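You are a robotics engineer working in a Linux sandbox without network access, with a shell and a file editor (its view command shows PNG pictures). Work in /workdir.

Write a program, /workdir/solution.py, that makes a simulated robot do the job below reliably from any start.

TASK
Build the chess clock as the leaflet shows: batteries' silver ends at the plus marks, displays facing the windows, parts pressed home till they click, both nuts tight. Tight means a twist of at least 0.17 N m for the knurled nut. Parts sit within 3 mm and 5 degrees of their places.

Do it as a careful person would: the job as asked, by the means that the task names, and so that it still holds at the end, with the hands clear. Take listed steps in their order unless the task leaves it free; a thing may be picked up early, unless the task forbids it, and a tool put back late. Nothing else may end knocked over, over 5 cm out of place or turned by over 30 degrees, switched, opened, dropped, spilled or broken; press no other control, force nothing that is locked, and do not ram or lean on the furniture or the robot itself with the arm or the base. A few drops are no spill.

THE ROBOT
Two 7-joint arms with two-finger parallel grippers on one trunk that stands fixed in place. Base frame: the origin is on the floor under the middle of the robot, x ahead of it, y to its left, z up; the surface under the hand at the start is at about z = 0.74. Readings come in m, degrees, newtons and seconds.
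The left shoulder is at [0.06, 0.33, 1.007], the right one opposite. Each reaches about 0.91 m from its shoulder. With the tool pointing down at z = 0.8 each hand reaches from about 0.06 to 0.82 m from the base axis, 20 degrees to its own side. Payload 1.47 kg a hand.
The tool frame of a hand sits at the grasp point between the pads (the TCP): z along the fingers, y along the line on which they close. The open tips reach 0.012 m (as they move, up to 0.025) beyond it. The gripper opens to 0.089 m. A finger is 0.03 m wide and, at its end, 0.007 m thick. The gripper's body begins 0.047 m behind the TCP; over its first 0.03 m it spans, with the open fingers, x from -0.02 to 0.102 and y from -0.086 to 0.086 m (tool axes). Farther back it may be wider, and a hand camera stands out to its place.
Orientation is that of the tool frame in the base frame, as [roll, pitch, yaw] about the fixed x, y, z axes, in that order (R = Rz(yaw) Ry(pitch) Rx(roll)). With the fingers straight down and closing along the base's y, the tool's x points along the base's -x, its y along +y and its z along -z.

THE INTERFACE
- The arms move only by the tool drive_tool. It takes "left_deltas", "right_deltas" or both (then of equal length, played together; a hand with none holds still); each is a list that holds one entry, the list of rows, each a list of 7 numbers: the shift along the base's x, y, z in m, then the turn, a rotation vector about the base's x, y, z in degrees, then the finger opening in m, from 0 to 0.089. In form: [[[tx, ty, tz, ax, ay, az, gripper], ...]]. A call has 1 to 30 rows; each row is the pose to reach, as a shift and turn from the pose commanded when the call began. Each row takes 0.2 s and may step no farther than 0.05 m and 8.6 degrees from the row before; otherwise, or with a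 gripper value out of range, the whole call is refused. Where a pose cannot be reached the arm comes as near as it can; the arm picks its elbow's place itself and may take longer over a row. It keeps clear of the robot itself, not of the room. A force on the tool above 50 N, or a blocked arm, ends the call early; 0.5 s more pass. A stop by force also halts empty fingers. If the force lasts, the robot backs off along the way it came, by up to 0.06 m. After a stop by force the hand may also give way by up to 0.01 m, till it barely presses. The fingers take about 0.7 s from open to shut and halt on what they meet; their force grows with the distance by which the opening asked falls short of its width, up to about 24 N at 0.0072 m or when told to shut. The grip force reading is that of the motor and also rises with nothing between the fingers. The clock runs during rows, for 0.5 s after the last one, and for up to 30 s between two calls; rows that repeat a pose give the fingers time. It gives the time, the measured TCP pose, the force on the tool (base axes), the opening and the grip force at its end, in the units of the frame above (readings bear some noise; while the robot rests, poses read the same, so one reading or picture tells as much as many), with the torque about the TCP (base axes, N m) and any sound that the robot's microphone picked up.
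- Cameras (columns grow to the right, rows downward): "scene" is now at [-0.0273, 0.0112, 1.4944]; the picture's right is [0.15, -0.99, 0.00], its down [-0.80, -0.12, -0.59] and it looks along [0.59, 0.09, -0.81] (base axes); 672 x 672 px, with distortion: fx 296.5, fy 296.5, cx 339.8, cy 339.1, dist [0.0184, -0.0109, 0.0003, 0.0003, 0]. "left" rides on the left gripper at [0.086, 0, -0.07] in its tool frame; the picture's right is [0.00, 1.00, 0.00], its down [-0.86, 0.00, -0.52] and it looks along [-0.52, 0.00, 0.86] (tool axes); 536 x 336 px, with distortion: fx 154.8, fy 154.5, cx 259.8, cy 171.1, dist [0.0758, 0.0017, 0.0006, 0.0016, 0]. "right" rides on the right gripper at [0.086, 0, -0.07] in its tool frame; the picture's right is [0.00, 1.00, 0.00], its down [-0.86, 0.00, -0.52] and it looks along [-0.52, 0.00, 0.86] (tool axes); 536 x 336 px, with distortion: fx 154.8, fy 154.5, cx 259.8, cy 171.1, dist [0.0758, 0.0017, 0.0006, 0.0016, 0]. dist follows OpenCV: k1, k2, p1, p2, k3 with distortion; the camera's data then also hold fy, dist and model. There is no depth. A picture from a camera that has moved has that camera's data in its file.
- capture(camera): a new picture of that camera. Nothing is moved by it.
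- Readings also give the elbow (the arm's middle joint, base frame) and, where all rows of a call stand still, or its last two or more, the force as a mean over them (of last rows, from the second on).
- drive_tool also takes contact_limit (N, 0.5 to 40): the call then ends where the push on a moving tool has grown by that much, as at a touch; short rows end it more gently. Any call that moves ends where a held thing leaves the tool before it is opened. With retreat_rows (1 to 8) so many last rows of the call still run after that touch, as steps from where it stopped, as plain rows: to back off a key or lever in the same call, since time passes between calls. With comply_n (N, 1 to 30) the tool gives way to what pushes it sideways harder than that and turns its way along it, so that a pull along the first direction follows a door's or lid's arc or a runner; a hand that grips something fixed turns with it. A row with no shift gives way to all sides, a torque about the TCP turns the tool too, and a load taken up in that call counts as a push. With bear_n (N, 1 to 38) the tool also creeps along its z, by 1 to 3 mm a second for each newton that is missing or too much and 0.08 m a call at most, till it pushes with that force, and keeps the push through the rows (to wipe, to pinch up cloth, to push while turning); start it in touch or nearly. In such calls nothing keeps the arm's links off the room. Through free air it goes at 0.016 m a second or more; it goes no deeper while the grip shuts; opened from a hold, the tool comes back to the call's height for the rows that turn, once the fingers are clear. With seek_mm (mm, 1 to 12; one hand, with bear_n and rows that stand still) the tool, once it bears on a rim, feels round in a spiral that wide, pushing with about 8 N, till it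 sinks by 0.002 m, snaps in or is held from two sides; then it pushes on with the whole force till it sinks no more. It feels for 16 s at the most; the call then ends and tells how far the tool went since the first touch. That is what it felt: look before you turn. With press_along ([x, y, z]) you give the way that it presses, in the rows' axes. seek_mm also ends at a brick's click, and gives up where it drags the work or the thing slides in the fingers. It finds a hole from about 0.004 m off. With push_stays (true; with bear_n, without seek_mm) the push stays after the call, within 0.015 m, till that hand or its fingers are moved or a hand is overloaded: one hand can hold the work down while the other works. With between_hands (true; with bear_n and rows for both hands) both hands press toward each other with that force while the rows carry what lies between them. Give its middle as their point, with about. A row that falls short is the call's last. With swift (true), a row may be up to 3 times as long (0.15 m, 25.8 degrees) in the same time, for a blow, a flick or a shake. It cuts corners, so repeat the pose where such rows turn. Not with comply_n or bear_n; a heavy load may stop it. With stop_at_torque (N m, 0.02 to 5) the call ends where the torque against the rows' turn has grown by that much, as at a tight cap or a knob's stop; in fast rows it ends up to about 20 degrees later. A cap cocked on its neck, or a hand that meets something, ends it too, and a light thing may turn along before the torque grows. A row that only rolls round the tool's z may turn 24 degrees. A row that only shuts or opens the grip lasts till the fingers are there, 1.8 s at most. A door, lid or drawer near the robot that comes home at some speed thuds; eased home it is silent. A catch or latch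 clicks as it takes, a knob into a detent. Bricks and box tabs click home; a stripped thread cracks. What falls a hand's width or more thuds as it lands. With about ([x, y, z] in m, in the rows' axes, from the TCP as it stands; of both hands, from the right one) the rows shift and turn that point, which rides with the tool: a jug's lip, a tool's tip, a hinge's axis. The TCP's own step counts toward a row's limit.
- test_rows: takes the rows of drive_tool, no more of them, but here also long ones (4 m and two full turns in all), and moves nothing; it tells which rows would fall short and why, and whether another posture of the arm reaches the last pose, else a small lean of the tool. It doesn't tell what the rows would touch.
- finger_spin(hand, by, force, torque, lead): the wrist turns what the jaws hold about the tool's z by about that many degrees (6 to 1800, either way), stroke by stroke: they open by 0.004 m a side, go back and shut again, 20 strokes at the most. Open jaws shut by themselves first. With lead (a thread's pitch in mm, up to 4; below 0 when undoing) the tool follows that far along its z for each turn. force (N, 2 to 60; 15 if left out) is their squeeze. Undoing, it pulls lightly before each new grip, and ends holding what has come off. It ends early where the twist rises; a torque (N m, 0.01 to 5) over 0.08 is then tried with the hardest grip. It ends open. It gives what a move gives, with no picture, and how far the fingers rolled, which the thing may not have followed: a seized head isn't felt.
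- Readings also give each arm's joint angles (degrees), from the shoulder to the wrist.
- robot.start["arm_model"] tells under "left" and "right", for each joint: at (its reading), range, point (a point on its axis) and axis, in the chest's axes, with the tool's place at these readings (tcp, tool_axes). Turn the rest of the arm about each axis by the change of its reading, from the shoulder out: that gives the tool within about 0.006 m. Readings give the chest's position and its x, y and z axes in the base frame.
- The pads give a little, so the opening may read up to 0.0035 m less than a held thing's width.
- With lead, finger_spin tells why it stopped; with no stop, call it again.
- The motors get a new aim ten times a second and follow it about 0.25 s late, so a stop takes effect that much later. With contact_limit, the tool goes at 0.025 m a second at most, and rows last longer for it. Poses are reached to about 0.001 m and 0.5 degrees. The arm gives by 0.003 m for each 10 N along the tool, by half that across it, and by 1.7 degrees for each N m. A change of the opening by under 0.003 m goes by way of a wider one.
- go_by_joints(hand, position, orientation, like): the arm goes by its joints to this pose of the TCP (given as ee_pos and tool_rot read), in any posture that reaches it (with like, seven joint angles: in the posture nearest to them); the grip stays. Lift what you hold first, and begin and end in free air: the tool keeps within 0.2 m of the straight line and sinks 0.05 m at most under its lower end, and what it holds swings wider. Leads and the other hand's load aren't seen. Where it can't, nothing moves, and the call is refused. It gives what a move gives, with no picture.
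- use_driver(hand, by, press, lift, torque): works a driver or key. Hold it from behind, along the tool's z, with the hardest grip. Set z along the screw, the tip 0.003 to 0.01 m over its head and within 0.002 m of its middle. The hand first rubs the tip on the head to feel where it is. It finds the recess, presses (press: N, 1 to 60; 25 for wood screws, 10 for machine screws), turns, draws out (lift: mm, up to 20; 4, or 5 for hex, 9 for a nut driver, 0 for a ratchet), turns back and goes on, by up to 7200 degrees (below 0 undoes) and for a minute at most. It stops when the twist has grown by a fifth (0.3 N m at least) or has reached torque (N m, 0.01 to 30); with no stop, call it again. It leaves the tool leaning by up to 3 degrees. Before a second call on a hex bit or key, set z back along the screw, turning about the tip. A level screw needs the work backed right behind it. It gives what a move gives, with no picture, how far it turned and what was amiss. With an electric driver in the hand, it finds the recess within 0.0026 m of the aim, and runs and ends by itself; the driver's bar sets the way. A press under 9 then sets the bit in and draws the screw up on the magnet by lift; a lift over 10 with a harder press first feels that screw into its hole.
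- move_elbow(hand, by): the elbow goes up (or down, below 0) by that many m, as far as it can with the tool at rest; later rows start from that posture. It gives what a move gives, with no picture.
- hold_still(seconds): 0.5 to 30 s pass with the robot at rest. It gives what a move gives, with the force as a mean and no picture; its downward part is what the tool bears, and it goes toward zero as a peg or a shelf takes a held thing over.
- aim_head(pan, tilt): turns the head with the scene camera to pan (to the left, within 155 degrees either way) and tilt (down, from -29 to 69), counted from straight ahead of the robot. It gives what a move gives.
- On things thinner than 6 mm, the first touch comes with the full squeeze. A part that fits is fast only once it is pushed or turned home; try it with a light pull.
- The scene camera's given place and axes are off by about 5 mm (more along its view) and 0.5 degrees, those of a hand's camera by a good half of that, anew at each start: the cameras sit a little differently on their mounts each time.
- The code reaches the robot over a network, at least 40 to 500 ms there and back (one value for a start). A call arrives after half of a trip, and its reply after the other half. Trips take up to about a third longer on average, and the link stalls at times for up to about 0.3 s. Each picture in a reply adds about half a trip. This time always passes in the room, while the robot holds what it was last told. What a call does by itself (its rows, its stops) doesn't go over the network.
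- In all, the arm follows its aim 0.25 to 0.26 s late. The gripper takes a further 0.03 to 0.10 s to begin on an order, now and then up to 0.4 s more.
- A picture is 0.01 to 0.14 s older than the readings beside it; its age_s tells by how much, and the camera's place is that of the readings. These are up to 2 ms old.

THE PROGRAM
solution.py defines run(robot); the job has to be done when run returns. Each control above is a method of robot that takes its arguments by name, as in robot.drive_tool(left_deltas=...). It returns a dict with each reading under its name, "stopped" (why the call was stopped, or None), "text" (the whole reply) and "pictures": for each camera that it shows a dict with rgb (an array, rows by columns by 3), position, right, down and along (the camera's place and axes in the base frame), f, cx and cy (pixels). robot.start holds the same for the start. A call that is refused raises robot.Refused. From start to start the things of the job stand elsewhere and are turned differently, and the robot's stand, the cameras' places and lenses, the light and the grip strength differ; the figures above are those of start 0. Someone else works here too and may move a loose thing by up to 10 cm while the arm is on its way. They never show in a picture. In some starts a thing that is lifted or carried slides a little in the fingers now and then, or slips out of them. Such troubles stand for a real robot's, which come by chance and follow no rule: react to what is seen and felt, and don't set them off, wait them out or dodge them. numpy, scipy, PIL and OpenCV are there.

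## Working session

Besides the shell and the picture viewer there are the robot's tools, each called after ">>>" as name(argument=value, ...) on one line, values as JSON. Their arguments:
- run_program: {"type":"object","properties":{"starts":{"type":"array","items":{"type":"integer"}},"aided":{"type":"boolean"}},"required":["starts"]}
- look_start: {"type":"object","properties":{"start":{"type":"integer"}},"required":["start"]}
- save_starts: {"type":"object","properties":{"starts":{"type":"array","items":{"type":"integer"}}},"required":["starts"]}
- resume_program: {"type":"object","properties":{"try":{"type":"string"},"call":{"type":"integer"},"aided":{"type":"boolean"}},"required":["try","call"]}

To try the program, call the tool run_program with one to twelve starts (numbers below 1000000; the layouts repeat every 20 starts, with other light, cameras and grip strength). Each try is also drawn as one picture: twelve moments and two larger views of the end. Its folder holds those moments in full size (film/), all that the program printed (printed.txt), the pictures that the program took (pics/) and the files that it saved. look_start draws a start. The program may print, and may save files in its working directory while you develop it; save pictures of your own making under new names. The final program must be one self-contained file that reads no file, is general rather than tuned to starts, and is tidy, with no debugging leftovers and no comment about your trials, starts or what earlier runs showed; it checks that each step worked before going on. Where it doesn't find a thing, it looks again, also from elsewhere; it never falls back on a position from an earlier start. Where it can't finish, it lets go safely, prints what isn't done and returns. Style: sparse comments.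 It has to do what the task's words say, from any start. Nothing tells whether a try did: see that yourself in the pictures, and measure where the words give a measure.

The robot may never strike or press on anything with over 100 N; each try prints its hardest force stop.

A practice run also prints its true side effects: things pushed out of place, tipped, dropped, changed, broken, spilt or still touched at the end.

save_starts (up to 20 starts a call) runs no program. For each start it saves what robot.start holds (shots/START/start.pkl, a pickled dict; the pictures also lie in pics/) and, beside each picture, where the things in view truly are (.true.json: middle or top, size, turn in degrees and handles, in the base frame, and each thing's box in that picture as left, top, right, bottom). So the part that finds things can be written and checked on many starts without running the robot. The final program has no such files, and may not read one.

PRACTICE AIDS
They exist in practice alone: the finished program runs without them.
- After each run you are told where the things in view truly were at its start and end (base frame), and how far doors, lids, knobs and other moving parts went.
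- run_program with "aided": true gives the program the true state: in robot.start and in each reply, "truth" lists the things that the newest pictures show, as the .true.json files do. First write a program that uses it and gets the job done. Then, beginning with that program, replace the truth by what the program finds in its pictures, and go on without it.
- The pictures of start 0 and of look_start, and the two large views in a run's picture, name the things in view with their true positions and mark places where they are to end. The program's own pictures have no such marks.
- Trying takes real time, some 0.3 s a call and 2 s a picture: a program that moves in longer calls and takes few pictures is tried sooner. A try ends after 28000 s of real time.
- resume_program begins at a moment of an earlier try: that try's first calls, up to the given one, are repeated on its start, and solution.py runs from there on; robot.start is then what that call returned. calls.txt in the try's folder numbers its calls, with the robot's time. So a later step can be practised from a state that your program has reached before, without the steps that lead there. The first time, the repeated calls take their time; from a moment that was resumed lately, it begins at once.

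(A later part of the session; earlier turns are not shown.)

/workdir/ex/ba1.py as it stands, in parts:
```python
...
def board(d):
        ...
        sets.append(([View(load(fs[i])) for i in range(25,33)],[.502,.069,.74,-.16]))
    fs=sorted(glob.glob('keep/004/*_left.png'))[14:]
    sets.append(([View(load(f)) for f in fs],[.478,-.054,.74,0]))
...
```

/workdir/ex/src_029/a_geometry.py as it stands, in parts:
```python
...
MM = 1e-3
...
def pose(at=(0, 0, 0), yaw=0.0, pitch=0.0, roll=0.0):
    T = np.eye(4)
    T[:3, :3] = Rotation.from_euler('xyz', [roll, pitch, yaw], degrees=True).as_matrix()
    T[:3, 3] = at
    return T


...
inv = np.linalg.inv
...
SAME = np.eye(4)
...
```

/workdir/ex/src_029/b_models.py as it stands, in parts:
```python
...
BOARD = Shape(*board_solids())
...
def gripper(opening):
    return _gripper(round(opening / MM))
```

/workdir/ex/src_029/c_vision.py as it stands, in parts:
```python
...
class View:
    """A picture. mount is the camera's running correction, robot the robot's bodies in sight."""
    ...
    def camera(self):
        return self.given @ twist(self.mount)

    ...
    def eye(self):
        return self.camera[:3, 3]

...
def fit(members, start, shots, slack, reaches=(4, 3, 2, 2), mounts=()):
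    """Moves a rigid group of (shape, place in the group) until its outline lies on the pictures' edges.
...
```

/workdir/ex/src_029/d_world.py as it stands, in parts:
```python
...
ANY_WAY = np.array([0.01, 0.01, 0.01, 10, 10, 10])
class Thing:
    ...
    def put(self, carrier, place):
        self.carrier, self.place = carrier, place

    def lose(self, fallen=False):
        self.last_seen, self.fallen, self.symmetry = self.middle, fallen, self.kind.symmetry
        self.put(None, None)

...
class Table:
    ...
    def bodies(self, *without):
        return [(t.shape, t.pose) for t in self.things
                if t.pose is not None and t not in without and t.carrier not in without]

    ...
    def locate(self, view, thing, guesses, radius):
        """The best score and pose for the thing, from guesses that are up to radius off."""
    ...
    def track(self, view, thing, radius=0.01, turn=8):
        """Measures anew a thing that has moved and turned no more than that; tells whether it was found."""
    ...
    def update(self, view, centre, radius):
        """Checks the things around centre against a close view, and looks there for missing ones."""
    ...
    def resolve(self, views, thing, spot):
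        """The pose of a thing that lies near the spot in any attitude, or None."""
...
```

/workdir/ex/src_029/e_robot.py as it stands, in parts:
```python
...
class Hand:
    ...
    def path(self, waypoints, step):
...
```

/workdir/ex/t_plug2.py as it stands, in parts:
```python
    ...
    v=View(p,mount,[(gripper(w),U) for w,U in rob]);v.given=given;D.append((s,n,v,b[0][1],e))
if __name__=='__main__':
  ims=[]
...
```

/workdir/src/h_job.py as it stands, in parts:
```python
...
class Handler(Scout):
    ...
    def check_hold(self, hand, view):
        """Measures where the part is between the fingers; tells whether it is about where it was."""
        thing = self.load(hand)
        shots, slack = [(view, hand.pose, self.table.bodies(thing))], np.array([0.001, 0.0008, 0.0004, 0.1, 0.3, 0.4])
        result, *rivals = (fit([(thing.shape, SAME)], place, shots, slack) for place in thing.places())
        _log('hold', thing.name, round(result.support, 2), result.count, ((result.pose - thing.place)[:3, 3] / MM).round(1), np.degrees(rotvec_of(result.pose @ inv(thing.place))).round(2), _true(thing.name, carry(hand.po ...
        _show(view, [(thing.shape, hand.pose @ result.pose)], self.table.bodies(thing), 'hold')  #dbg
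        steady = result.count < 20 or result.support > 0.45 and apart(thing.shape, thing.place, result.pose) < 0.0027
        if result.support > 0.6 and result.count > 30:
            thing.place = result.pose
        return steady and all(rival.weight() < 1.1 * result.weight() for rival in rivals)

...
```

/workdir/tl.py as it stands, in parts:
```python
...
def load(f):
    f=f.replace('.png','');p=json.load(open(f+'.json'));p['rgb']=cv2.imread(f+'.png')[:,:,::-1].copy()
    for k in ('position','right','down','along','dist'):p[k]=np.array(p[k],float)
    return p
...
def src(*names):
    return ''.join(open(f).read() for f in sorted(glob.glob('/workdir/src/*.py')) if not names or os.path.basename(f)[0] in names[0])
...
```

View /workdir/runs/029_start1046/film.png

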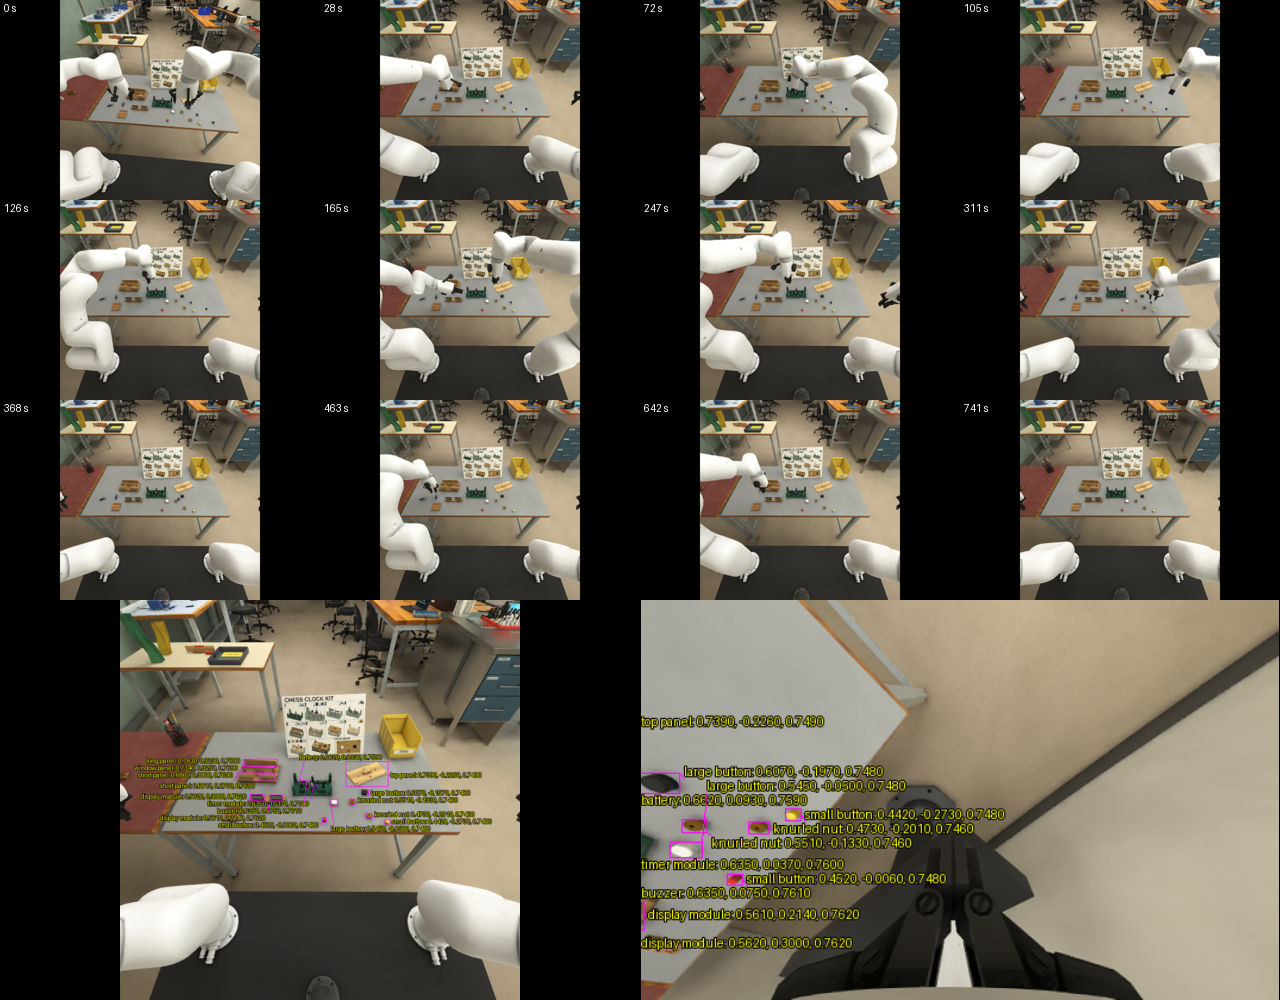

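```bash
cd /workdir && ls keep/029/029_start1046/pics/*.png | xargs -n1 basename | tail -26 | tr '\n' ' '; echo; ls keep/029/029_start1060/pics/*.png | xargs -n1 basename | tail -50 | tr '\n' ' '; python3 - <<'E'
import cv2,glob,numpy as np
fs=sorted(glob.glob('/workdir/keep/029/029_start1046/pics/*left.png'))
fs=fs[-20:-8]
ims=[]
for f in fs:
    im=cv2.resize(cv2.imread(f),None,fx=.8,fy=.8);cv2.putText(im,f.split('/')[-1],(2,14),0,.5,(0,255,255),1);ims.append(im)
cv2.imwrite('/workdir/v/a.png',np.vstack([np.hstack(ims[i:i+3]) for i in range(0,12,3)]))
E
```

```text
253_left.png 261_left.png 265_left.png 270_left.png 274_left.png 279_left.png 282_scene.png 284_left.png 289_left.png 292_left.png 295_left.png 298_left.png 300_left.png 303_right.png 305_right.png 308_left.png 312_right.png 314_right.png 318_left.png 320_left.png 322_left.png 324_left.png 328_right.png 330_right.png 333_left.png 335_left.png 
314_left.png 320_left.png 325_left.png 333_left.png 336_left.png 339_left.png 350_left.png 354_left.png 359_left.png 366_left.png 370_left.png 373_left.png 376_scene.png 378_left.png 381_left.png 385_left.png 389_left.png 394_left.png 396_left.png 399_left.png 403_left.png 407_left.png 412_left.png 416_left.png 419_left.png 423_left.png 427_left.png 432_left.png 435_left.png 439_left.png 443_left.png 448_left.png 451_left.png 455_left.png 459_left.png 462_left.png 464_left.png 468_left.png 472_left.png 476_left.png 481_right.png 487_left.png 489_left.png 491_left.png 494_right.png 497_left.png 500_right.png 503_right.png 507_right.png 512_right.png 
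```

View /workdir/v/a.png

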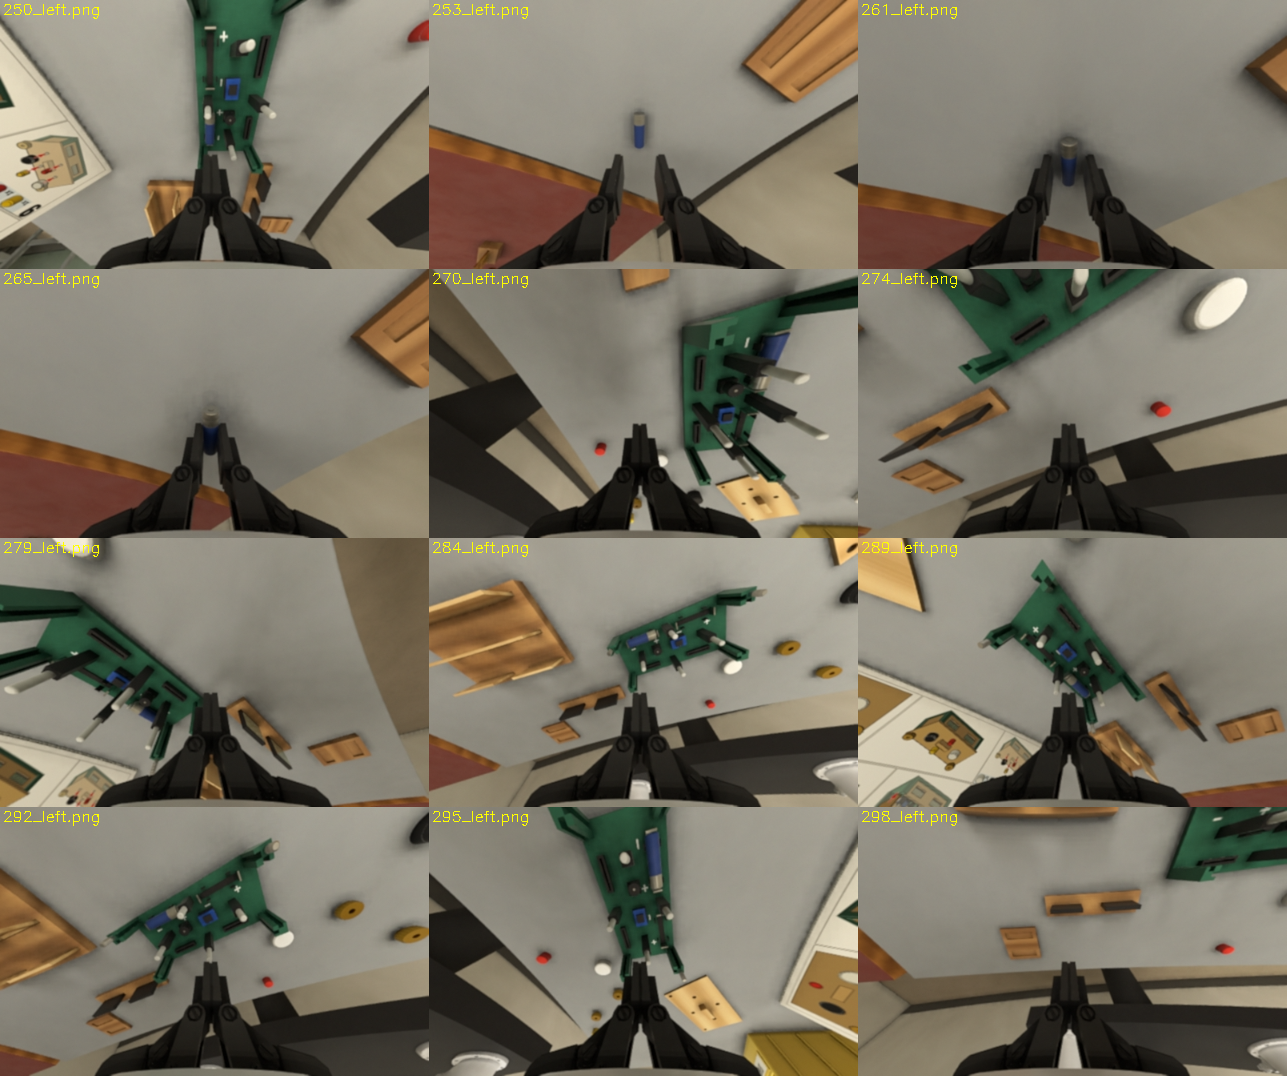

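```bash
cd /workdir && python3 - <<'E'
import cv2,glob,numpy as np
d='/workdir/keep/029/029_start1060/pics/'
ims=[]
for n in (350,354,359,366,370,373,378,381,385):
    f=d+f'{n}_left.png'
    im=cv2.imread(f);cv2.putText(im,f.split('/')[-1],(2,14),0,.5,(0,255,255),1);ims.append(im)
cv2.imwrite('/workdir/v/a.png',np.vstack([np.hstack(ims[i:i+3]) for i in range(0,9,3)]))
E
sed -n '/the kit/,/pictures/p' src/b_models.py; sed -n 1,75p src/d_world.py; grep -n capture keep/029/029_start1060/calls.txt | sed -n '78,100p' | tr '\n' ';'
```

```text
# ---------------------------------------------------------------- the kit
# Each origin is the middle of the underside. The board's x points from the windows to the studs.

SIDES = (1, -1)
STEMS = ((30, 0), (-30, 0), (0, 52), (0, -52))


def board_solids():
    yield box('green', 0, 0, 4, 10, 89.7, 183.7)
    yield box('black', 0, 24, 10, 18, 16, 16)
    yield box('hole', 0, 24, 18, 18.01, 8.6, 8.6)
    yield box('black', 0, -14, 10, 18, 18, 24)
    for x, y in STEMS:
        yield box('black', x, y, 10, 52, 10, 10)
        yield disc('white', x, y, 52, 74, 6.4)
    for s in SIDES:
        yield box('black', -30, 44 * s, 10, 18, 8, 38)
        yield box('hole', -30, 44 * s, 18, 18.01, 2.2, 32.6)
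        yield box('hole', 6.3 * s, -14, 18, 18.01, 1.9, 19.2)
        yield box('black', 27.5, 42 * s, 10, 12, 8, 52)
        yield disc('steel', 40, 87 * s, 60, 74, 6)
        for e in SIDES:
            yield box('green', 38 * e, 85 * s, 10, 60, 13.7, 13.7)
            yield box('groove', 39 * e, 80.49 * s, 10, 60.01, 4.7, 5)
            yield box('groove', 33.24 * e, 86 * s, 10, 60.01, 4.5, 4.7)
            yield box('steel', 27.5, 42 * s + 26.8 * e, 23.9, 24, 11, 2)
            yield box('white', 13, 42 * s + 22 * e, 10, 10.2, 2.3, 8.5)
            for x in (19.3, 35.7):
                yield box('groove', x, 42 * s + 17 * e, 10, 18, 1.2, 5.5)


def button_shape(colour, diameter, cap):
    return Shape(disc(colour, 0, 0, 0, 13, diameter - 0.4), disc(colour, 0, 0, 13, 16, cap),
                 disc('hole', 0, 0, -0.01, 0, 6.8))


BOARD = Shape(*board_solids())
BUZZER = Shape(disc('black', 0, 0, 5.6, 16.3, 15), box('plug', 0, 0, 0, 5.6, 8, 8),
               disc('white', 0, 0, 16.3, 16.5, 2.6))
TIMER = Shape(box('blue', 0, 0, 8, 10, 24, 16), box('black', 0, 0, 10, 13.2, 12.4, 10),
              *(box('black', 0, 6.3 * s, 5.6, 8, 20, 2.4) for s in SIDES),
              *(box('brass', 0, 6.3 * s, 0, 5.6, 18.6, 1) for s in SIDES))
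BATTERY = Shape(rod('blue', -25.2, 9.9, 7, 14), rod('steel', 9.9, 24.1, 7, 14), rod('steel', 24.1, 25.2, 7, 5))
DISPLAY = Shape(box('black', 0, 0, 6, 38, 52, 7), box('lcd', 0, -3.5, 10.5, 35, 48, 0.2),
                box('brass', 0, 0, 0, 6, 32, 1.6))
LONG_PANEL = Shape(box('wood', 0, 0, 0, 50, 163, 4))
SHORT_PANEL = Shape(box('wood', 0, 0, 0, 50, 69.6, 4))
WINDOW_PANEL = Shape(box('wood', 0, 0, 0, 13, 163, 4), box('wood', 0, 0, 37, 50, 163, 4),
                     box('wood', 0, 0, 13, 37, 42, 4), *(box('wood', 74.25 * s, 0, 13, 37, 14.5, 4) for s in SIDES))
TOP_PANEL = Shape(box('wood', 0, 0, 0, 5, 194, 100), box('wood', 0, 0, 5, 19, 34, 14),
                  *(disc('hole', y, x, 5, 5.01, 9.1) for x, y in STEMS),
                  *(disc('hole', 87 * s, 40, 5, 5.01, 7.3) for s in SIDES))
NUT = Shape(disc('brass', 0, 0, 5, 13, 24.4), disc('brass', 0, 0, 0, 5, 15), disc('hole', 0, 0, 13, 13.01, 6.5))
RACK = Shape(box('rack', 0, -0.5, 0, 16, 190, 125))
STAND = Shape(box('rack', 0, 0, 0, 9, 160, 36))
TRAY = Shape(box('rack', 0, 0, 0, 6, 76, 70))


def tip_reach(opening):
    """How far the finger tips stand beyond the TCP."""
    return np.sqrt(0.055 ** 2 - (opening / 2 - 0.009) ** 2) - 0.030


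@lru_cache(maxsize=None)
def _gripper(width):
    tip = tip_reach(width * MM) / MM
    solids = [box('white', 7, 0, -160, -47, 66, 106), box('black', 78, 0, -112, -74, 80, 36),
              box('black', -42, 0, -120, -80, 40, 50)]
    for s in SIDES:
        solids += [box('black', 0, s * (width / 2 + 3.6), tip - 43, tip, 30.6, 7.2),
                   box('black', 0, s * (width / 2 + 10.4), tip - 52, tip - 8, 18, 6.4),
                   box('black', 0, s * (width / 2 + 8), tip - 76, tip - 43, 30, 12),
                   box('black', 0, s * (width / 2 + 24), tip - 76, tip - 52, 18, 22),
                   box('black', 0, s * (width / 2.6 + 43), tip - 100, tip - 62, 18, 22)]
    return Shape(*solids)


def gripper(opening):
    return _gripper(round(opening / MM))


# ---------------------------------------------------------------- what is on the table

@dataclass(frozen=True)
class Kind:
    shape: Shape
    hue: int
    symmetry: int = 360     # the turn after which it looks the same; 0 if round
    width: float = 0        # mm between the pads
    pinch: float = 0        # mm from its underside up to where it is held
    bite: float = 0         # mm that the finger tips reach beyond that
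    floor: float = 0        # mm from its underside up to the lowest place for a finger
    depth: float = 0        # mm from first touching its place to being home
    offsets: tuple = (0,)   # mm along it where it may be held
    short: float = 0        # mm short of home where it stays by itself if let go


KINDS = {
    'board': Kind(BOARD, GREEN),
    'rack': Kind(RACK, WARM),
    'stand': Kind(STAND, WARM),
    'tray': Kind(TRAY, WARM, 180),
    'buzzer': Kind(BUZZER, BLACK, 0, 15, 12.5, 5, 7, 6),
    'timer': Kind(TIMER, BLUE, 180, 16, 9, 3, 5.8, 5.6, (6.5, -6.5)),
    'battery': Kind(BATTERY, BLUE, 360, 14, 7, 3, 2, 12, (7, -7), 5),
    'display': Kind(DISPLAY, BLACK, 360, 7, 30, 9, 15, 6),
    'window panel': Kind(WINDOW_PANEL, WARM, 180, 4, 46, 4.5, 41.5, 50, (24, -24), 20),
    'long panel': Kind(LONG_PANEL, WARM, 180, 4, 42, 8, 25, 50, (25, -25, 40, -40), 20),
    'short panel': Kind(SHORT_PANEL, WARM, 180, 4, 42, 8, 25, 50, short=20),
    'top panel': Kind(TOP_PANEL, WARM, 360, 14, 13, 6.5, 6, 14),
    'nut': Kind(NUT, WARM, 0, 25, 9, 4.5, 2, 9),
    'yellow button': Kind(button_shape('yellow', 17, 11), WARM, 0, 17, 9, 5, 2, 8),
    'red button': Kind(button_shape('red', 17, 11), RED, 0, 17, 9, 5, 2, 8),
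    'black button': Kind(button_shape('black', 30, 25.5), BLACK, 0, 30, 9, 5, 2, 8),
    'white button': Kind(button_shape('ivory', 30, 25.5), WHITE, 0, 30, 9, 5, 2, 8),
}
HOLDS = {
    'rack': [('window panel', 0, 0, 4), ('long panel', 0, 50, 4), ('short panel', 52, -50, 4),
             ('short panel', -52, -50, 4)],
    'stand': [('display', 43, 0, 3), ('display', -43, 0, 3)],
}
LOOSE = ['top panel', 'battery', 'battery', 'timer', 'black button', 'buzzer', 'white button', 'red button',
         'nut', 'nut', 'yellow button', 'tray']
WALLS = ('window panel', 'long panel', 'short panel')
ON_TABLE = np.array([0.01, 0.01, 0, 0, 0, 10])
ANY_WAY = np.array([0.01, 0.01, 0.01, 10, 10, 10])


class Thing:
    """place is relative to what carries it, if anything does, and None while it is not found.

    A fallen thing may lie in any attitude; its haunts are poses that it is likely to drop into.
    tried holds the tool poses in which the hand could not get at it; balks counts failed picks less nudges.
    """

    def __init__(self, name, carrier=None, place=None):
        self.name, self.kind, self.shape = name, KINDS[name], KINDS[name].shape
        self.large, self.symmetry = self.shape.radius > 0.06, self.kind.symmetry
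        self.carrier, self.place = carrier, place
        self.last_seen, self.fallen, self.haunts, self.tried = None, False, [], []
        self.balks = self.misses = self.regrasps = 0

    @property
    def pose(self):
        if self.carrier is None or self.place is None:
            return self.place
        return None if self.carrier.pose is None else self.carrier.pose @ self.place

    @property
    def middle(self):
        return carry(self.pose, self.shape.middle)

    def put(self, carrier, place):
        self.carrier, self.place = carrier, place

    def lose(self, fallen=False):
349:349 749.1 s capture;351:351 753.2 s capture;354:354 759.9 s capture;358:358 767.4 s capture;362:362 774.9 s capture;366:366 794.0 s capture;370:370 801.3 s capture;373:373 807.7 s capture;377:377 815.2 s capture;381:381 822.7 s capture;385:385 841.6 s capture;388:388 848.9 s capture;392:392 856.4 s capture;396:396 863.9 s capture;400:400 882.3 s capture;403:403 889.0 s capture;407:407 897.1 s capture;411:411 904.6 s capture;414:414 920.1 s capture;416:416 924.5 s capture;419:419 930.9 s capture;423:423 938.5 s capture;427:427 946.3 s capture;
```

View /workdir/v/a.png

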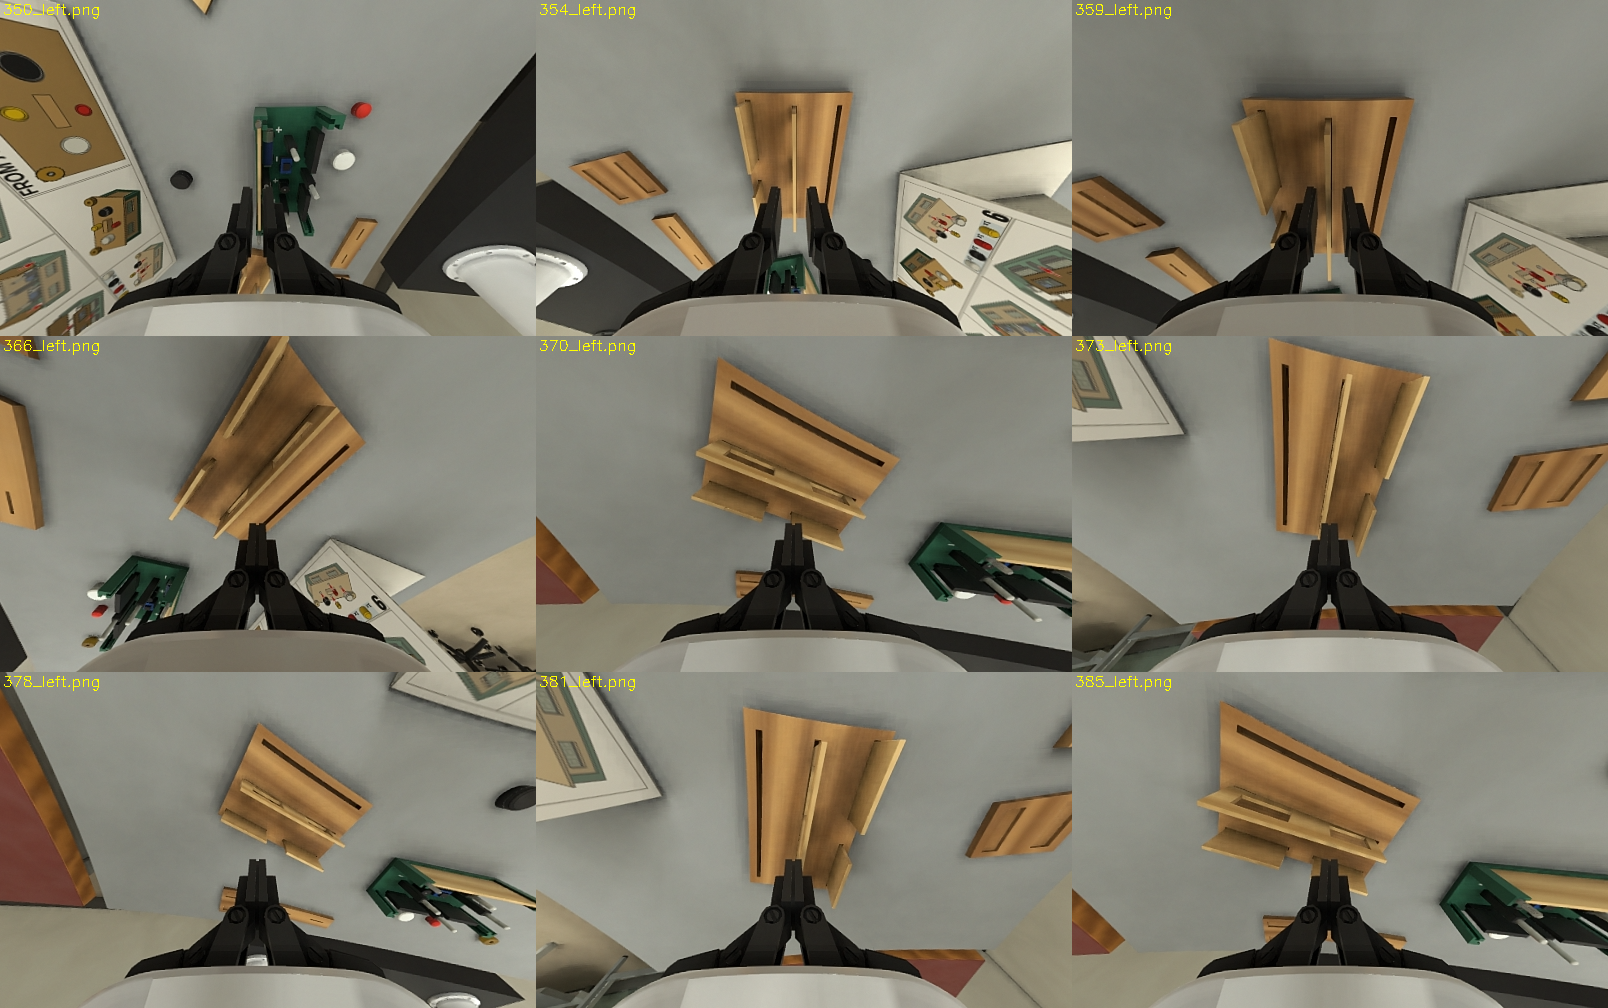

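```bash
cd /workdir && cat tl.py | cut -c1-220; cat keep/029/029_start1060/pics/366_left.json | tr -d ' \n' | cut -c1-700; echo; sed -n '/^class View/,/^class Plan/p' src/c_vision.py; sed -n '/fitting models to edges/,$p' src/c_vision.py; ls ex/*.py | tr '\n' ' '
```

```text
import pickle,json,cv2,numpy as np,glob,os
def ray(p,u,v):
    K=np.array([[p['f'],0,p['cx']],[0,p['fy'],p['cy']],[0,0,1.]])
    xy=cv2.undistortPointsIter(np.array([[[u,v]]],float),K,np.array(p['dist'],float),None,None,(3,50,1e-9))[0,0]
    d=xy[0]*np.array(p['right'])+xy[1]*np.array(p['down'])+np.array(p['along'])
    return d/np.linalg.norm(d)
def atz(p,u,v,z):
    d=ray(p,u,v);o=np.array(p['position']);return o+d*(z-o[2])/d[2]
def tri(obs):
    A=np.zeros((3,3));b=np.zeros(3)
    for p,u,v in obs:
        d=ray(p,u,v);M=np.eye(3)-np.outer(d,d);A+=M;b+=M@np.array(p['position'])
    return np.linalg.solve(A,b)
def proj(p,P):
    P=np.asarray(P,float)-np.array(p['position'])
    z=P@np.array(p['along']);x=P@np.array(p['right'])/z;y=P@np.array(p['down'])/z
    k1,k2,p1,p2,k3=p['dist'];r2=x*x+y*y;k=1+k1*r2+k2*r2*r2
    return np.stack([(x*k+2*p1*x*y+p2*(r2+2*x*x))*p['f']+p['cx'],(y*k+p1*(r2+2*y*y)+2*p2*x*y)*p['fy']+p['cy']],-1)
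def load(f):
    f=f.replace('.png','');p=json.load(open(f+'.json'));p['rgb']=cv2.imread(f+'.png')[:,:,::-1].copy()
    for k in ('position','right','down','along','dist'):p[k]=np.array(p[k],float)
    return p
def start(s): return pickle.load(open(f'/workdir/shots/{s}/start.pkl','rb'))
def warp(p,o,ex,ey,w,h,res):
    I,J=np.meshgrid(np.arange(int(h/res))*res,np.arange(int(w/res))*res,indexing='ij')
    uv=proj(p,np.array(o)+J[...,None]*np.array(ex)+I[...,None]*np.array(ey)).astype('f')
    return cv2.remap(p['rgb'],uv[...,0],uv[...,1],cv2.INTER_CUBIC)
def save(n,im): cv2.imwrite('/workdir/v/'+n+'.png',im[:,:,::-1] if im.ndim==3 else im)
def grid(ims,n):
    h=max(i.shape[0] for i in ims);w=max(i.shape[1] for i in ims)
    ims=[np.pad(i,((0,h-i.shape[0]),(0,w-i.shape[1]),(0,0))) for i in ims]
    ims=ims+[np.zeros_like(ims[0])]*(-len(ims)%n)
    return np.vstack([np.hstack(ims[k:k+n]) for k in range(0,len(ims),n)])
def record(d):
    """list of (name,args,reply) with rgb restored"""
    out=[];f=open(d+'/record.pkl','rb')
    try:
        while True: out.append(pickle.load(f))
    except EOFError: pass
    for c in('left','right','scene'):
        fs=sorted(glob.glob(f'{d}/pics/*_{c}.png'),key=lambda s:int(os.path.basename(s).split('_')[0]))
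        ps=[o['pictures'][c] for n,a,o in out if c in o['pictures']]
        if len(fs)!=len(ps): print('PIC COUNT',c,len(fs),len(ps))
        for p,x in zip(ps,fs): p['rgb']=cv2.imread(x)[:,:,::-1].copy()
    return out
def src(*names):
    return ''.join(open(f).read() for f in sorted(glob.glob('/workdir/src/*.py')) if not names or os.path.basename(f)[0] in names[0])
def overlay(G,view,bodies,others=(),k=3,crop=True,pad=14,reach=2):
    pts,g,off,w=G['find_edges'](view,bodies,others,reach)
    im=cv2.resize(np.clip(view.image*(150/view.grey),0,255),None,fx=k,fy=k,interpolation=cv2.INTER_CUBIC)
    im=(255*(np.clip(im,0,255)/255)**.75).astype(np.uint8)
    uv=view.pixels(pts) if len(pts) else np.zeros((0,2))
    for (u,v),o,ww in zip(uv,off,w):
        c=(0,255,0) if abs(o)<.8 and ww>.15 else (255,0,255)
        cv2.circle(im,(int(round((u+.5)*k-.5)),int(round((v+.5)*k-.5))),0 if k<5 else 1,c,-1)
    if crop:
        uv=view.pixels(np.concatenate([G['carry'](T,s.corners) for s,T in bodies]))
        lo=np.clip(uv.min(0)-pad,0,np.array(view.image.shape[1::-1])-10).astype(int)*k;hi=np.maximum(uv.max(0)+pad,10).astype(int)*k
        im=im[lo[1]:hi[1],lo[0]:hi[0]]
    return im
def views(G,rec,cam,mount):
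    out=[];o=dict(rec[0][2])
    for n,a,o1 in rec[1:]:
        o.update(o1)
        if cam in o['pictures']:
            rob=[(G['gripper'](o[h+'_width']),G['pose'](o[h+'_ee_pos'],*o[h+'_tool_rot'][::-1])) for h in('left','right')]
            out.append(G['View'](o['pictures'][cam],mount,rob))
    return out
{"position":[0.5496,0.4616,0.9293],"right":[0.9175,0.3978,-0.0016],"down":[0.3416,-0.786,0.5153],"along":[0.2038,-0.4733,-0.857],"f":154.8,"cx":259.8,"cy":171.1,"fy":154.5,"dist":[0.0758,0.0017,0.0006,0.0016,0],"model":"radial","age_s":0.108}

class View:
    """A picture. mount is the camera's running correction, robot the robot's bodies in sight."""

    def __init__(self, picture, mount, robot):
        self.image = picture['rgb'].astype(np.float32)
        self.lens = np.array([[picture['f'], 0, picture['cx']],
                              [0, picture.get('fy', picture['f']), picture['cy']], [0, 0, 1]])
        self.distortion = np.array(picture.get('dist', np.zeros(5)), float)
        self.given = shift(*picture['position'])
        axes = np.stack([picture['right'], picture['down'], picture['along']], 1)
        self.given[:3, :3] = Rotation.from_matrix(axes).as_matrix()
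        self.mount, self.robot = mount, robot
        self.grey = commonest_grey(self.image[:len(self.image) * 2 // 3:3, ::3].reshape(-1, 3), np.full(3, 150.0))

    @property
    def camera(self):
        return self.given @ twist(self.mount)

    @property
    def eye(self):
        return self.camera[:3, 3]

    def pixels(self, points):
        q = carry(inv(self.camera), points)
        x, y = (q[..., i] / np.maximum(q[..., 2], 1e-3) for i in (0, 1))
        k1, k2, p1, p2, _ = self.distortion
        r2 = np.minimum(x * x + y * y, 4)
        k = 1 + k1 * r2 + k2 * r2 * r2
        bent = np.stack([x * k + 2 * p1 * x * y + p2 * (r2 + 2 * x * x),
                         y * k + p1 * (r2 + 2 * y * y) + 2 * p2 * x * y], -1)
        return np.clip(bent * self.lens.diagonal()[:2] + self.lens[:2, 2], -1e4, 1e4)

    def inside(self, uv, margin=2):
        return ((uv > margin) & (uv < np.array(self.image.shape[1::-1]) - 1 - margin)).all(-1)

    def colours(self, uv):
        rows = np.array_split(uv.astype(np.float32).reshape(1, -1, 2), uv.size // 60000 + 1, 1)
        rgb = [cv2.remap(self.image, row, None, cv2.INTER_CUBIC, borderMode=cv2.BORDER_REPLICATE) for row in rows]
        return np.hstack(rgb).reshape(*uv.shape[:-1], 3)

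    def sees(self, points, bodies=()):
        free = cast([*bodies, *self.robot], self.eye, points - self.eye)[0] > 0.997
        return free & self.inside(self.pixels(points))

    def brightness(self, points, bodies):
        """The mean brightness of those points that are in sight, relative to the table's."""
        points = points[self.sees(points, bodies)]
        return (self.colours(self.pixels(points)) / self.grey).mean() if len(points) else np.nan


def commonest_grey(rgb, guess):
    ratio = rgb / guess
    rgb = rgb[(ratio.min(1) > 0.72 * ratio.max(1)) & (ratio.min(1) > 0.5)]
    if len(rgb) < 50:
        return guess
    grey = np.median(rgb, 0)
    for _ in range(3):
        away = norm(rgb - grey)
        grey = rgb[away <= np.median(away)].mean(0)
    return grey


def hues(rgb):
    """Names colours that are given relative to the table's."""
    r, g, b = np.moveaxis(rgb, -1, 0)
    tests = [(g - r > 0.2 * g + 0.02) & (g > b), (b - r > 0.25 * b + 0.06) & (b > g), r - g > 0.4 * r + 0.08,
             r - b > 0.22 * r + 0.09, rgb.max(-1) < 0.56, rgb.min(-1) > 1.2]
    return np.select(tests, [GREEN, BLUE, RED, WARM, BLACK, WHITE], GREY)


def tone(rgb):
    """A colour with most of its brightness taken out."""
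    level = np.log(np.abs(rgb) + 8)
    return level - 0.8 * level.mean(-1, keepdims=True)


class Plan:
# ---------------------------------------------------------------- fitting models to edges

def find_edges(view, bodies, others, reach):
    """Pairs the bodies' visible outline with picture edges up to reach pixels away.

    Any change of colour will do where the background is unknown (others is None) or a white part may be shaded.
    """
    eye, scene = view.eye, [*bodies, *(others or ()), *view.robot]
    outlines = [(*s.outline(carry(inv(T), eye)), T) for s, T in bodies]
    points = np.concatenate([carry(T, p) for p, _, T in outlines])
    tangents = np.concatenate([t @ T[:3, :3].T for _, t, T in outlines])
    keep = view.inside(view.pixels(points), reach + 2)
    keep[keep] = cast(scene, eye, points[keep] - eye)[0] > 0.997
    points, tangents = points[keep], tangents[keep]

    uv = view.pixels(points)
    slope = np.stack([view.pixels(points + e * 1e-5) - uv for e in np.eye(3)], 2) / 1e-5
    along = np.einsum('nij,nj->ni', slope, tangents)
    normal = unit(along[:, ::-1] * (-1, 1))
    gradient = np.einsum('ni,nij->nj', normal, slope)
    pixel = gradient / (norm(gradient)[:, None] ** 2 + 1e-9)
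    flanks = np.concatenate([points + k * pixel - eye for k in (-1.5, -0.15, 0.15, 1.5)])
    _, material, body = (a.reshape(4, -1) for a in cast(scene, eye, flanks))
    contrast = RGB[material[2]] - RGB[material[1]]
    keep = ((material[0] == material[1]) & (material[2] == material[3]) & (norm(contrast) > 1)
            & (norm(along) > 0.3 * norm(gradient)))
    if not keep.any():
        return np.zeros((0, 3)), np.zeros((0, 3)), np.zeros(0), np.zeros(0)

    steps = np.arange(-reach - 1, reach + 1.1, 0.5)
    profile = view.colours(uv[keep, None] + steps[:, None] * normal[keep, None]) * (150 / view.grey)
    change = profile[:, 2:] - profile[:, :-2]
    vague = np.isin(material[1:3, keep], [MATERIALS.index('ivory')] + [0] * (others is None)).any(0)
    rise = np.where(vague[:, None], norm(change) - 2, np.einsum('nsc,nc->ns', change, unit(contrast[keep])))
    before, here, after = rise[:, :-2], rise[:, 1:-1], rise[:, 2:]
    peaks = np.where((here >= before) & (here >= after), here, 0)
    best = np.arange(len(rise)), (peaks * (1 - 0.3 * np.abs(steps[2:-2]) / reach)).argmax(1)
    bend = np.minimum(before[best] - 2 * here[best] + after[best], -1e-6)
    offset = steps[2:-2][best[1]] + np.clip(0.25 * (before[best] - after[best]) / bend, -0.25, 0.25)
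    return points[keep], gradient[keep], offset, np.clip((peaks[best] - 3) / 12, 0, 1)


@dataclass
class Fit:
    pose: np.ndarray
    support: float      # the share of the outline that lies on an edge
    count: int

    def weight(self):
        return self.support * np.sqrt(self.count)


def fit(members, start, shots, slack, reaches=(4, 3, 2, 2), mounts=()):
    """Moves a rigid group of (shape, place in the group) until its outline lies on the pictures' edges.

    A shot is (view, frame, other bodies); the pose is relative to the frame. slack is the expected
    error along and about the frame's axes, in m and degrees. Camera mounts listed are corrected too.
    """
    T, moved = start, np.zeros(6)
    middle = np.mean([carry(place, s.middle) for s, place in members], 0)
    scale = np.array([*slack[:3], *np.radians(slack[3:]), *[0.004, 0.004, 0.004, 0.007, 0.007, 0.007] * len(mounts)])
    for reach in reaches:
        rows, offsets, weights = [], [], []
        for view, frame, others in shots:
            bodies = [(s, frame @ T @ place) for s, place in members]
            points, gradient, offset, weight = find_edges(view, bodies, others, reach)
            lever = np.cross(points - carry(frame @ T, middle), gradient)
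            row = [gradient @ frame[:3, :3], lever @ frame[:3, :3]]
            for mount in mounts:
                axes = -view.camera[:3, :3] * (mount is view.mount)
                row += [gradient @ axes, np.cross(points - view.eye, gradient) @ axes]
            rows.append(np.hstack(row) * scale)
            offsets.append(offset)
            weights.append(weight)
        J, offset, weight = np.concatenate(rows), np.concatenate(offsets), np.concatenate(weights)
        trust = 0.5 * weight / (1 + (offset / max(0.5, reach - 2)) ** 2)
        state = np.concatenate([moved, *mounts]) / np.maximum(scale, 1e-9)
        covariance = inv(J.T @ (J * trust[:, None]) + np.eye(len(scale)))
        change = covariance @ (J.T @ (trust * offset) - state) * scale
        moved += change[:6]
        T = shift(*change[:3]) @ turned(T, change[3:6], carry(T, middle))
        for i, mount in enumerate(mounts, 1):
            mount += change[6 * i:6 * i + 6]
    return Fit(T, ((np.abs(offset) < 0.8) & (weight > 0.15)).sum() / max(len(offset), 1), len(offset))


# ---------------------------------------------------------------- finding a part in any attitude

class Evidence:
    """How much better each material suits the picture around a spot than the known bodies do."""

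    def __init__(self, view, centre, radius, cell, known):
        self.eye, self.ahead, self.cell = view.eye, centre - view.eye, cell
        across = unit(np.cross(self.ahead, view.camera[:3, 1]))
        self.axes, self.ticks = np.array([across, unit(np.cross(self.ahead, across))]), np.arange(-radius, radius, cell)
        self.rays = self.ahead + lattice(self.ticks, self.ticks) @ self.axes
        self.depth, behind, _ = cast([*known, *view.robot], self.eye, self.rays)
        uv = view.pixels(self.eye + self.rays)
        seen, expected = tone(view.colours(uv) / view.grey * RGB[0])[:, None], tone(RGB[behind])[:, None]
        self.gain = (norm(seen - expected) - norm(seen - tone(FACE_UP))) / (norm(expected - tone(FACE_UP)) + 0.05)
        self.gain[~view.inside(uv)] = 0

    def around(self, points, shape):
        """How much of the shape's main colours there is about each point."""
        main = [m for m in shape.material[:2] if MATERIALS[m] not in ('steel', 'plug')]
        gain = ndimage.gaussian_filter(np.maximum(self.gain[:, main].max(1), 0).reshape(len(self.ticks), -1), 2.2)
        rays = points - self.eye
        flat = rays @ self.axes.T * (self.ahead @ self.ahead) / np.maximum(rays @ self.ahead, 1e-6)[:, None]
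        return ndimage.map_coordinates(gain, (flat - self.ticks[0]).T / self.cell, order=1)

    def support(self, shape, T):
        depth, material = shape.cast(carry(inv(T), self.eye), self.rays @ T[:3, :3])
        shown = depth < self.depth
        return self.gain[shown, material[shown]].sum() * self.cell ** 2


def climb(score, shape, guesses, slack, keep=2):
    """Improves the best guesses by ever smaller random moves; slack as for fit."""
    random = np.random.default_rng(0)
    scale = np.array([*slack[:3], *np.radians(slack[3:])])
    pool = [(score(T), T) for T in guesses]
    for count, size in ((6 * keep, 1), (3 * keep, 0.5), (2 * keep, 0.3), (keep, 0.15)):
        pool = sorted(pool, key=first, reverse=True)[:count]
        for i, _ in product(range(len(pool)), range(30)):
            move, T = size * scale * random.normal(size=6) * (random.random(6) < 0.5), pool[i][1]
            T = shift(*move[:3]) @ turned(T, move[3:], carry(T, shape.middle))
            pool[i] = max(pool[i], (score(T), T), key=first)
    return [T for _, T in pool]


ex/ba0.py ex/ba1.py ex/base.py ex/calls.py ex/dims.py ex/drift.py ex/ed.py ex/fell.py ex/final_029.py ex/holds.py ex/jj.py ex/lay.py ex/mk.py ex/pv.py ex/reach.py ex/replay.py ex/res0.py ex/seeks.py ex/seeks2.py ex/shows.py ex/slides.py ex/slips.py ex/t_bat.py ex/t_bat2.py ex/t_btn.py ex/t_buz.py ex/t_buz2.py ex/t_buz3.py ex/t_buz4.py ex/t_buz5.py ex/t_buz6.py ex/t_byaw.py ex/t_cal.py ex/t_cal2.py ex/t_chart.py ex/t_coarse.py ex/t_coarse2.py ex/t_coarse3.py ex/t_col.py ex/t_dims.py ex/t_ev.py ex/t_fell.py ex/t_fing.py ex/t_flip.py ex/t_ho.py ex/t_margin.py ex/t_meas.py ex/t_nudge.py ex/t_orient.py ex/t_orient2.py ex/t_orient3.py ex/t_orient4.py ex/t_plan.py ex/t_plug.py ex/t_plug2.py ex/t_plus.py ex/t_pol.py ex/t_r3.py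 ex/t_res.py ex/t_res2.py ex/t_resc.py ex/t_scene.py ex/t_snap.py ex/t_stage.py ex/t_surv.py ex/t_tint.py ex/t_v.py ex/t_w.py ex/t_white.py ex/t_z.py ex/tab.py ex/top.py ex/tq.py ex/vis0.py ex/x_drop.py ex/x_settle.py 
```

```bash
cd /workdir && cat > ex/t_1060.py <<'E'
import sys,glob,os,time;sys.path[:0]=['/workdir']
import tl,numpy as np
G={'__name__':'x'};exec(tl.src('abcdefgh'),G)
G.update(_log=lambda *a:print(*a) if VERB else 0,_show=lambda *a:0,_true=lambda *a:'',_d=lambda T:' '.join(f'{x:.2f}' for x in [*T[:3,3]*1000,*np.degrees(G['rotvec_of'](T))]))
globals().update({k:v for k,v in G.items() if not k.startswith('__')})
VERB=0
d='keep/029/029_start1060/pics/'
mount=np.zeros(6)
C=np.eye(4);C[:3,:3]=Rotation.from_matrix(np.array([[0,1,0],[-.857,0,-.515],[-.515,0,.857]]).T).as_matrix();C[:3,3]=[.086,0,-.07]
def V(n,w=0):
    v=View(tl.load(d+f'{n:03d}_left.png'),mount,[]);v.robot=[(gripper(w),v.given@inv(C))];return v
ns=sorted(int(os.path.basename(f).split('_')[0]) for f in glob.glob(d+'*_left.png'))
t=Table();t.board.place=pose([.485,.1,.74])
vs=[V(n) for n in ns[1:7]]
poses=[fit([(BOARD,SAME)],t.locate(v,t.board,[t.board.pose],.04)[1],[(v,SAME,[])],np.array([.01,.01,.01,.5,.5,10]),(6,5,4,3,2)).pose for v in vs]
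design=np.vstack([np.hstack([np.eye(3),-v.camera[:3,:3]]) for v in vs]);s=np.linalg.lstsq(design,np.concatenate([T[:3,3] for T in poses]),rcond=None)[0];mount[:3]+=s[3:]
r=fit([(BOARD,SAME)],pose(s[:3]),[(v,SAME,[]) for v in vs],np.array([.01,.01,.01,0,0,10]),(4,3,2,2,2,2),[mount]);print(r.support,_d(r.pose));t.board.place=r.pose;t.z=r.pose[2,3]
N={x.name:x for x in t.things};rack=N['rack'];rack.place=pose([.575,.405,t.z],-106);N['long panel'].put(None,None)
VERB=1
t.track(V(354,.02),rack);w=N['window panel'];w.haunts=[t.board.pose@pose([-.039,0,.01],90),w.pose];H=w.pose;w.lose(True)
for group in ((366,370,373),(381,385,389)):
    views=[V(n) for n in group]
    for v in views:t.track(v,rack)
    t0=time.time();T=t.resolve(views,w,np.array([.575,.405,t.z+.02]));print('RESULT',None if T is None else _d(inv(H)@T),time.time()-t0)
    shots=[(v,SAME,t.bodies(w)) for v in views]
    for z,p in ((0,0),(6,4.2),(6,-4.2),(12,0)):
      for roll in (0,4,-4):
        r=fit([(w.shape,SAME)],H@pose([0,0,z*MM],0,p,roll),shots,ANY_WAY);print(z,p,roll,round(r.support,2),r.count,_d(inv(H)@r.pose))
E
OMP_NUM_THREADS=1 python3 ex/t_1060.py 2>&1 | cut -c1-160
```

```text
0.9076612474763575 485.36 99.87 739.95 0.00 0.00 -0.09
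track rack 0.78 485 0.11 0.22 -0.00 0.00 0.00 -0.21
track rack 0.85 441 -0.52 0.13 0.00 0.00 0.00 0.11
track rack 0.75 401 0.25 0.48 0.00 0.00 0.00 0.18
track rack 0.73 401 0.69 -0.44 -0.00 0.00 0.00 -0.25
Traceback (most recent call last):
  File "/workdir/ex/t_1060.py", line 24, in <module>
    t0=time.time();T=t.resolve(views,w,np.array([.575,.405,t.z+.02]));print('RESULT',None if T is None else _d(inv(H)@T),time.time()-t0)
                     ~~~~~~~~~^^^^^^^^^^^^^^^^^^^^^^^^^^^^^^^^^^^^^^^
  File "<string>", line 792, in resolve
  File "<string>", line 782, in trace
  File "<string>", line 775, in evidence
  File "<string>", line 841, in inland
TypeError: cannot unpack non-iterable NoneType object
```

```bash
cd /workdir && sed -i 's/^VERB=1/VERB=1;t.inland=lambda p:np.full(np.shape(p)[:-1],.2)/' ex/t_1060.py && OMP_NUM_THREADS=1 python3 ex/t_1060.py 2>&1 | cut -c1-160; cat ex/t_res2.py | cut -c1-250
```

```text
0.9076612474763575 485.36 99.87 739.95 0.00 0.00 -0.09
track rack 0.78 485 0.11 0.22 -0.00 0.00 0.00 -0.21
track rack 0.85 441 -0.52 0.13 0.00 0.00 0.00 0.11
track rack 0.75 401 0.25 0.48 0.00 0.00 0.00 0.18
track rack 0.73 401 0.69 -0.44 -0.00 0.00 0.00 -0.25
  resolve 0.1 2.13 0.38 743 -0.02 [0.5720777  0.39304677 0.78095482] 180 
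  resolve 0.1 2.23 0.48 737 -0.0 [0.57584032 0.40645244 0.78095482] 0 
  resolve 0.12 2.26 0.57 544 -0.03 [0.57531179 0.40634592 0.76895482] 0 
RESULT None 8.747441053390503
0 0 0 0.87 517 -3.87 -0.11 5.79 -0.03 4.36 -0.16
0 0 4 0.67 486 -2.74 -0.79 4.06 0.05 2.45 0.62
0 0 -4 0.34 596 0.41 -0.44 -0.70 -2.77 1.13 -1.18
6 4.2 0 0.78 536 -2.63 -0.14 5.69 -0.06 4.45 -0.17
6 4.2 4 0.77 541 -1.74 -0.15 5.57 -0.04 4.45 -0.18
6 4.2 -4 0.84 536 -3.82 -0.09 5.90 -0.04 4.48 -0.17
6 -4.2 0 0.85 512 -3.91 -0.11 5.83 -0.04 4.35 -0.15
6 -4.2 4 0.38 418 -1.00 -0.57 6.22 1.35 -1.84 0.56
6 -4.2 -4 0.32 600 -0.91 -2.35 4.58 -4.59 -0.97 -0.62
12 0 0 0.81 500 -3.75 -0.07 5.97 -0.03 4.23 -0.12
12 0 4 0.4 645 -1.18 0.14 13.63 2.79 1.47 -0.63
12 0 -4 0.36 619 -2.97 -2.00 11.49 -5.21 5.29 -0.36
track rack 0.73 406 0.04 -0.08 -0.00 0.00 0.00 0.06
track rack 0.76 413 -0.47 0.32 0.00 0.00 0.00 0.16
track rack 0.79 357 -0.37 -0.11 0.00 0.00 0.00 -0.16
  resolve 0 2.01 0.87 434 0.03 [0.57564389 0.406725   0.7746759 ] 176 
  resolve 0 2.01 0.87 433 0.03 [0.57563218 0.40676329 0.77467016] 176 
  resolve 0.12 2.11 0.4 573 -0.01 [0.57533631 0.40555452 0.76895482] 0 
RESULT None 8.715567350387573
0 0 0 0.64 415 -3.27 0.53 5.54 0.64 3.93 -0.39
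0 0 4 0.59 438 -1.97 -0.52 2.93 1.48 1.60 1.32
0 0 -4 0.28 449 -0.85 -1.37 -3.65 -4.71 1.54 -0.19
6 4.2 0 0.76 434 -2.17 -0.11 5.62 -0.00 4.41 -0.27
6 4.2 4 0.67 419 -0.74 -0.49 4.18 0.49 2.67 0.66
6 4.2 -4 0.38 493 -1.69 0.05 7.82 -1.42 5.54 -0.85
6 -4.2 0 0.87 425 -3.81 0.07 5.83 0.19 4.34 -0.25
6 -4.2 4 0.28 466 0.15 0.70 8.00 3.78 -3.91 0.89
6 -4.2 -4 0.37 407 -1.48 0.12 2.20 -0.91 -0.14 -0.98
12 0 0 0.53 423 -3.32 0.62 6.49 0.84 3.79 -0.29
12 0 4 0.44 653 -1.47 0.37 15.60 3.11 0.85 -0.74
12 0 -4 0.39 494 -3.20 -0.11 7.88 -1.49 4.85 -0.48
import sys,time,io,contextlib,pickle;sys.path[:0]=['/workdir','/workdir/ex']
import numpy as np,tl,cv2
from fell import cases
rng=np.random.default_rng(1);ims=[];sv={}
for G,s,n,name,t,vs,o,mv in cases([1,5]):
    if (s,n) not in ((1,194),(5,166),(5,264)):continue
    th=G['Thing'](name);c=np.array(t['centre']);tb=G['Table']();tb.bodies=lambda *a:o
    if s not in sv: sv[s]=tl.views(G,tl.record(f'keep/014/014_start{s}'),'scene',np.zeros(6))[1]
    tb.board.place=o[0][1];tb.chart(sv[s]);np.set_printoptions(precision=4)
    T=tb.resolve(vs,th,c+rng.normal(size=3)*.015);print(t['centre'],mv)
    ims+=[cv2.resize(tl.overlay(G,v,[(th.shape,T)],o,k=6,pad=6),(260,260)) for v in vs[:4]]
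tl.save('a',tl.grid(ims,4))
```

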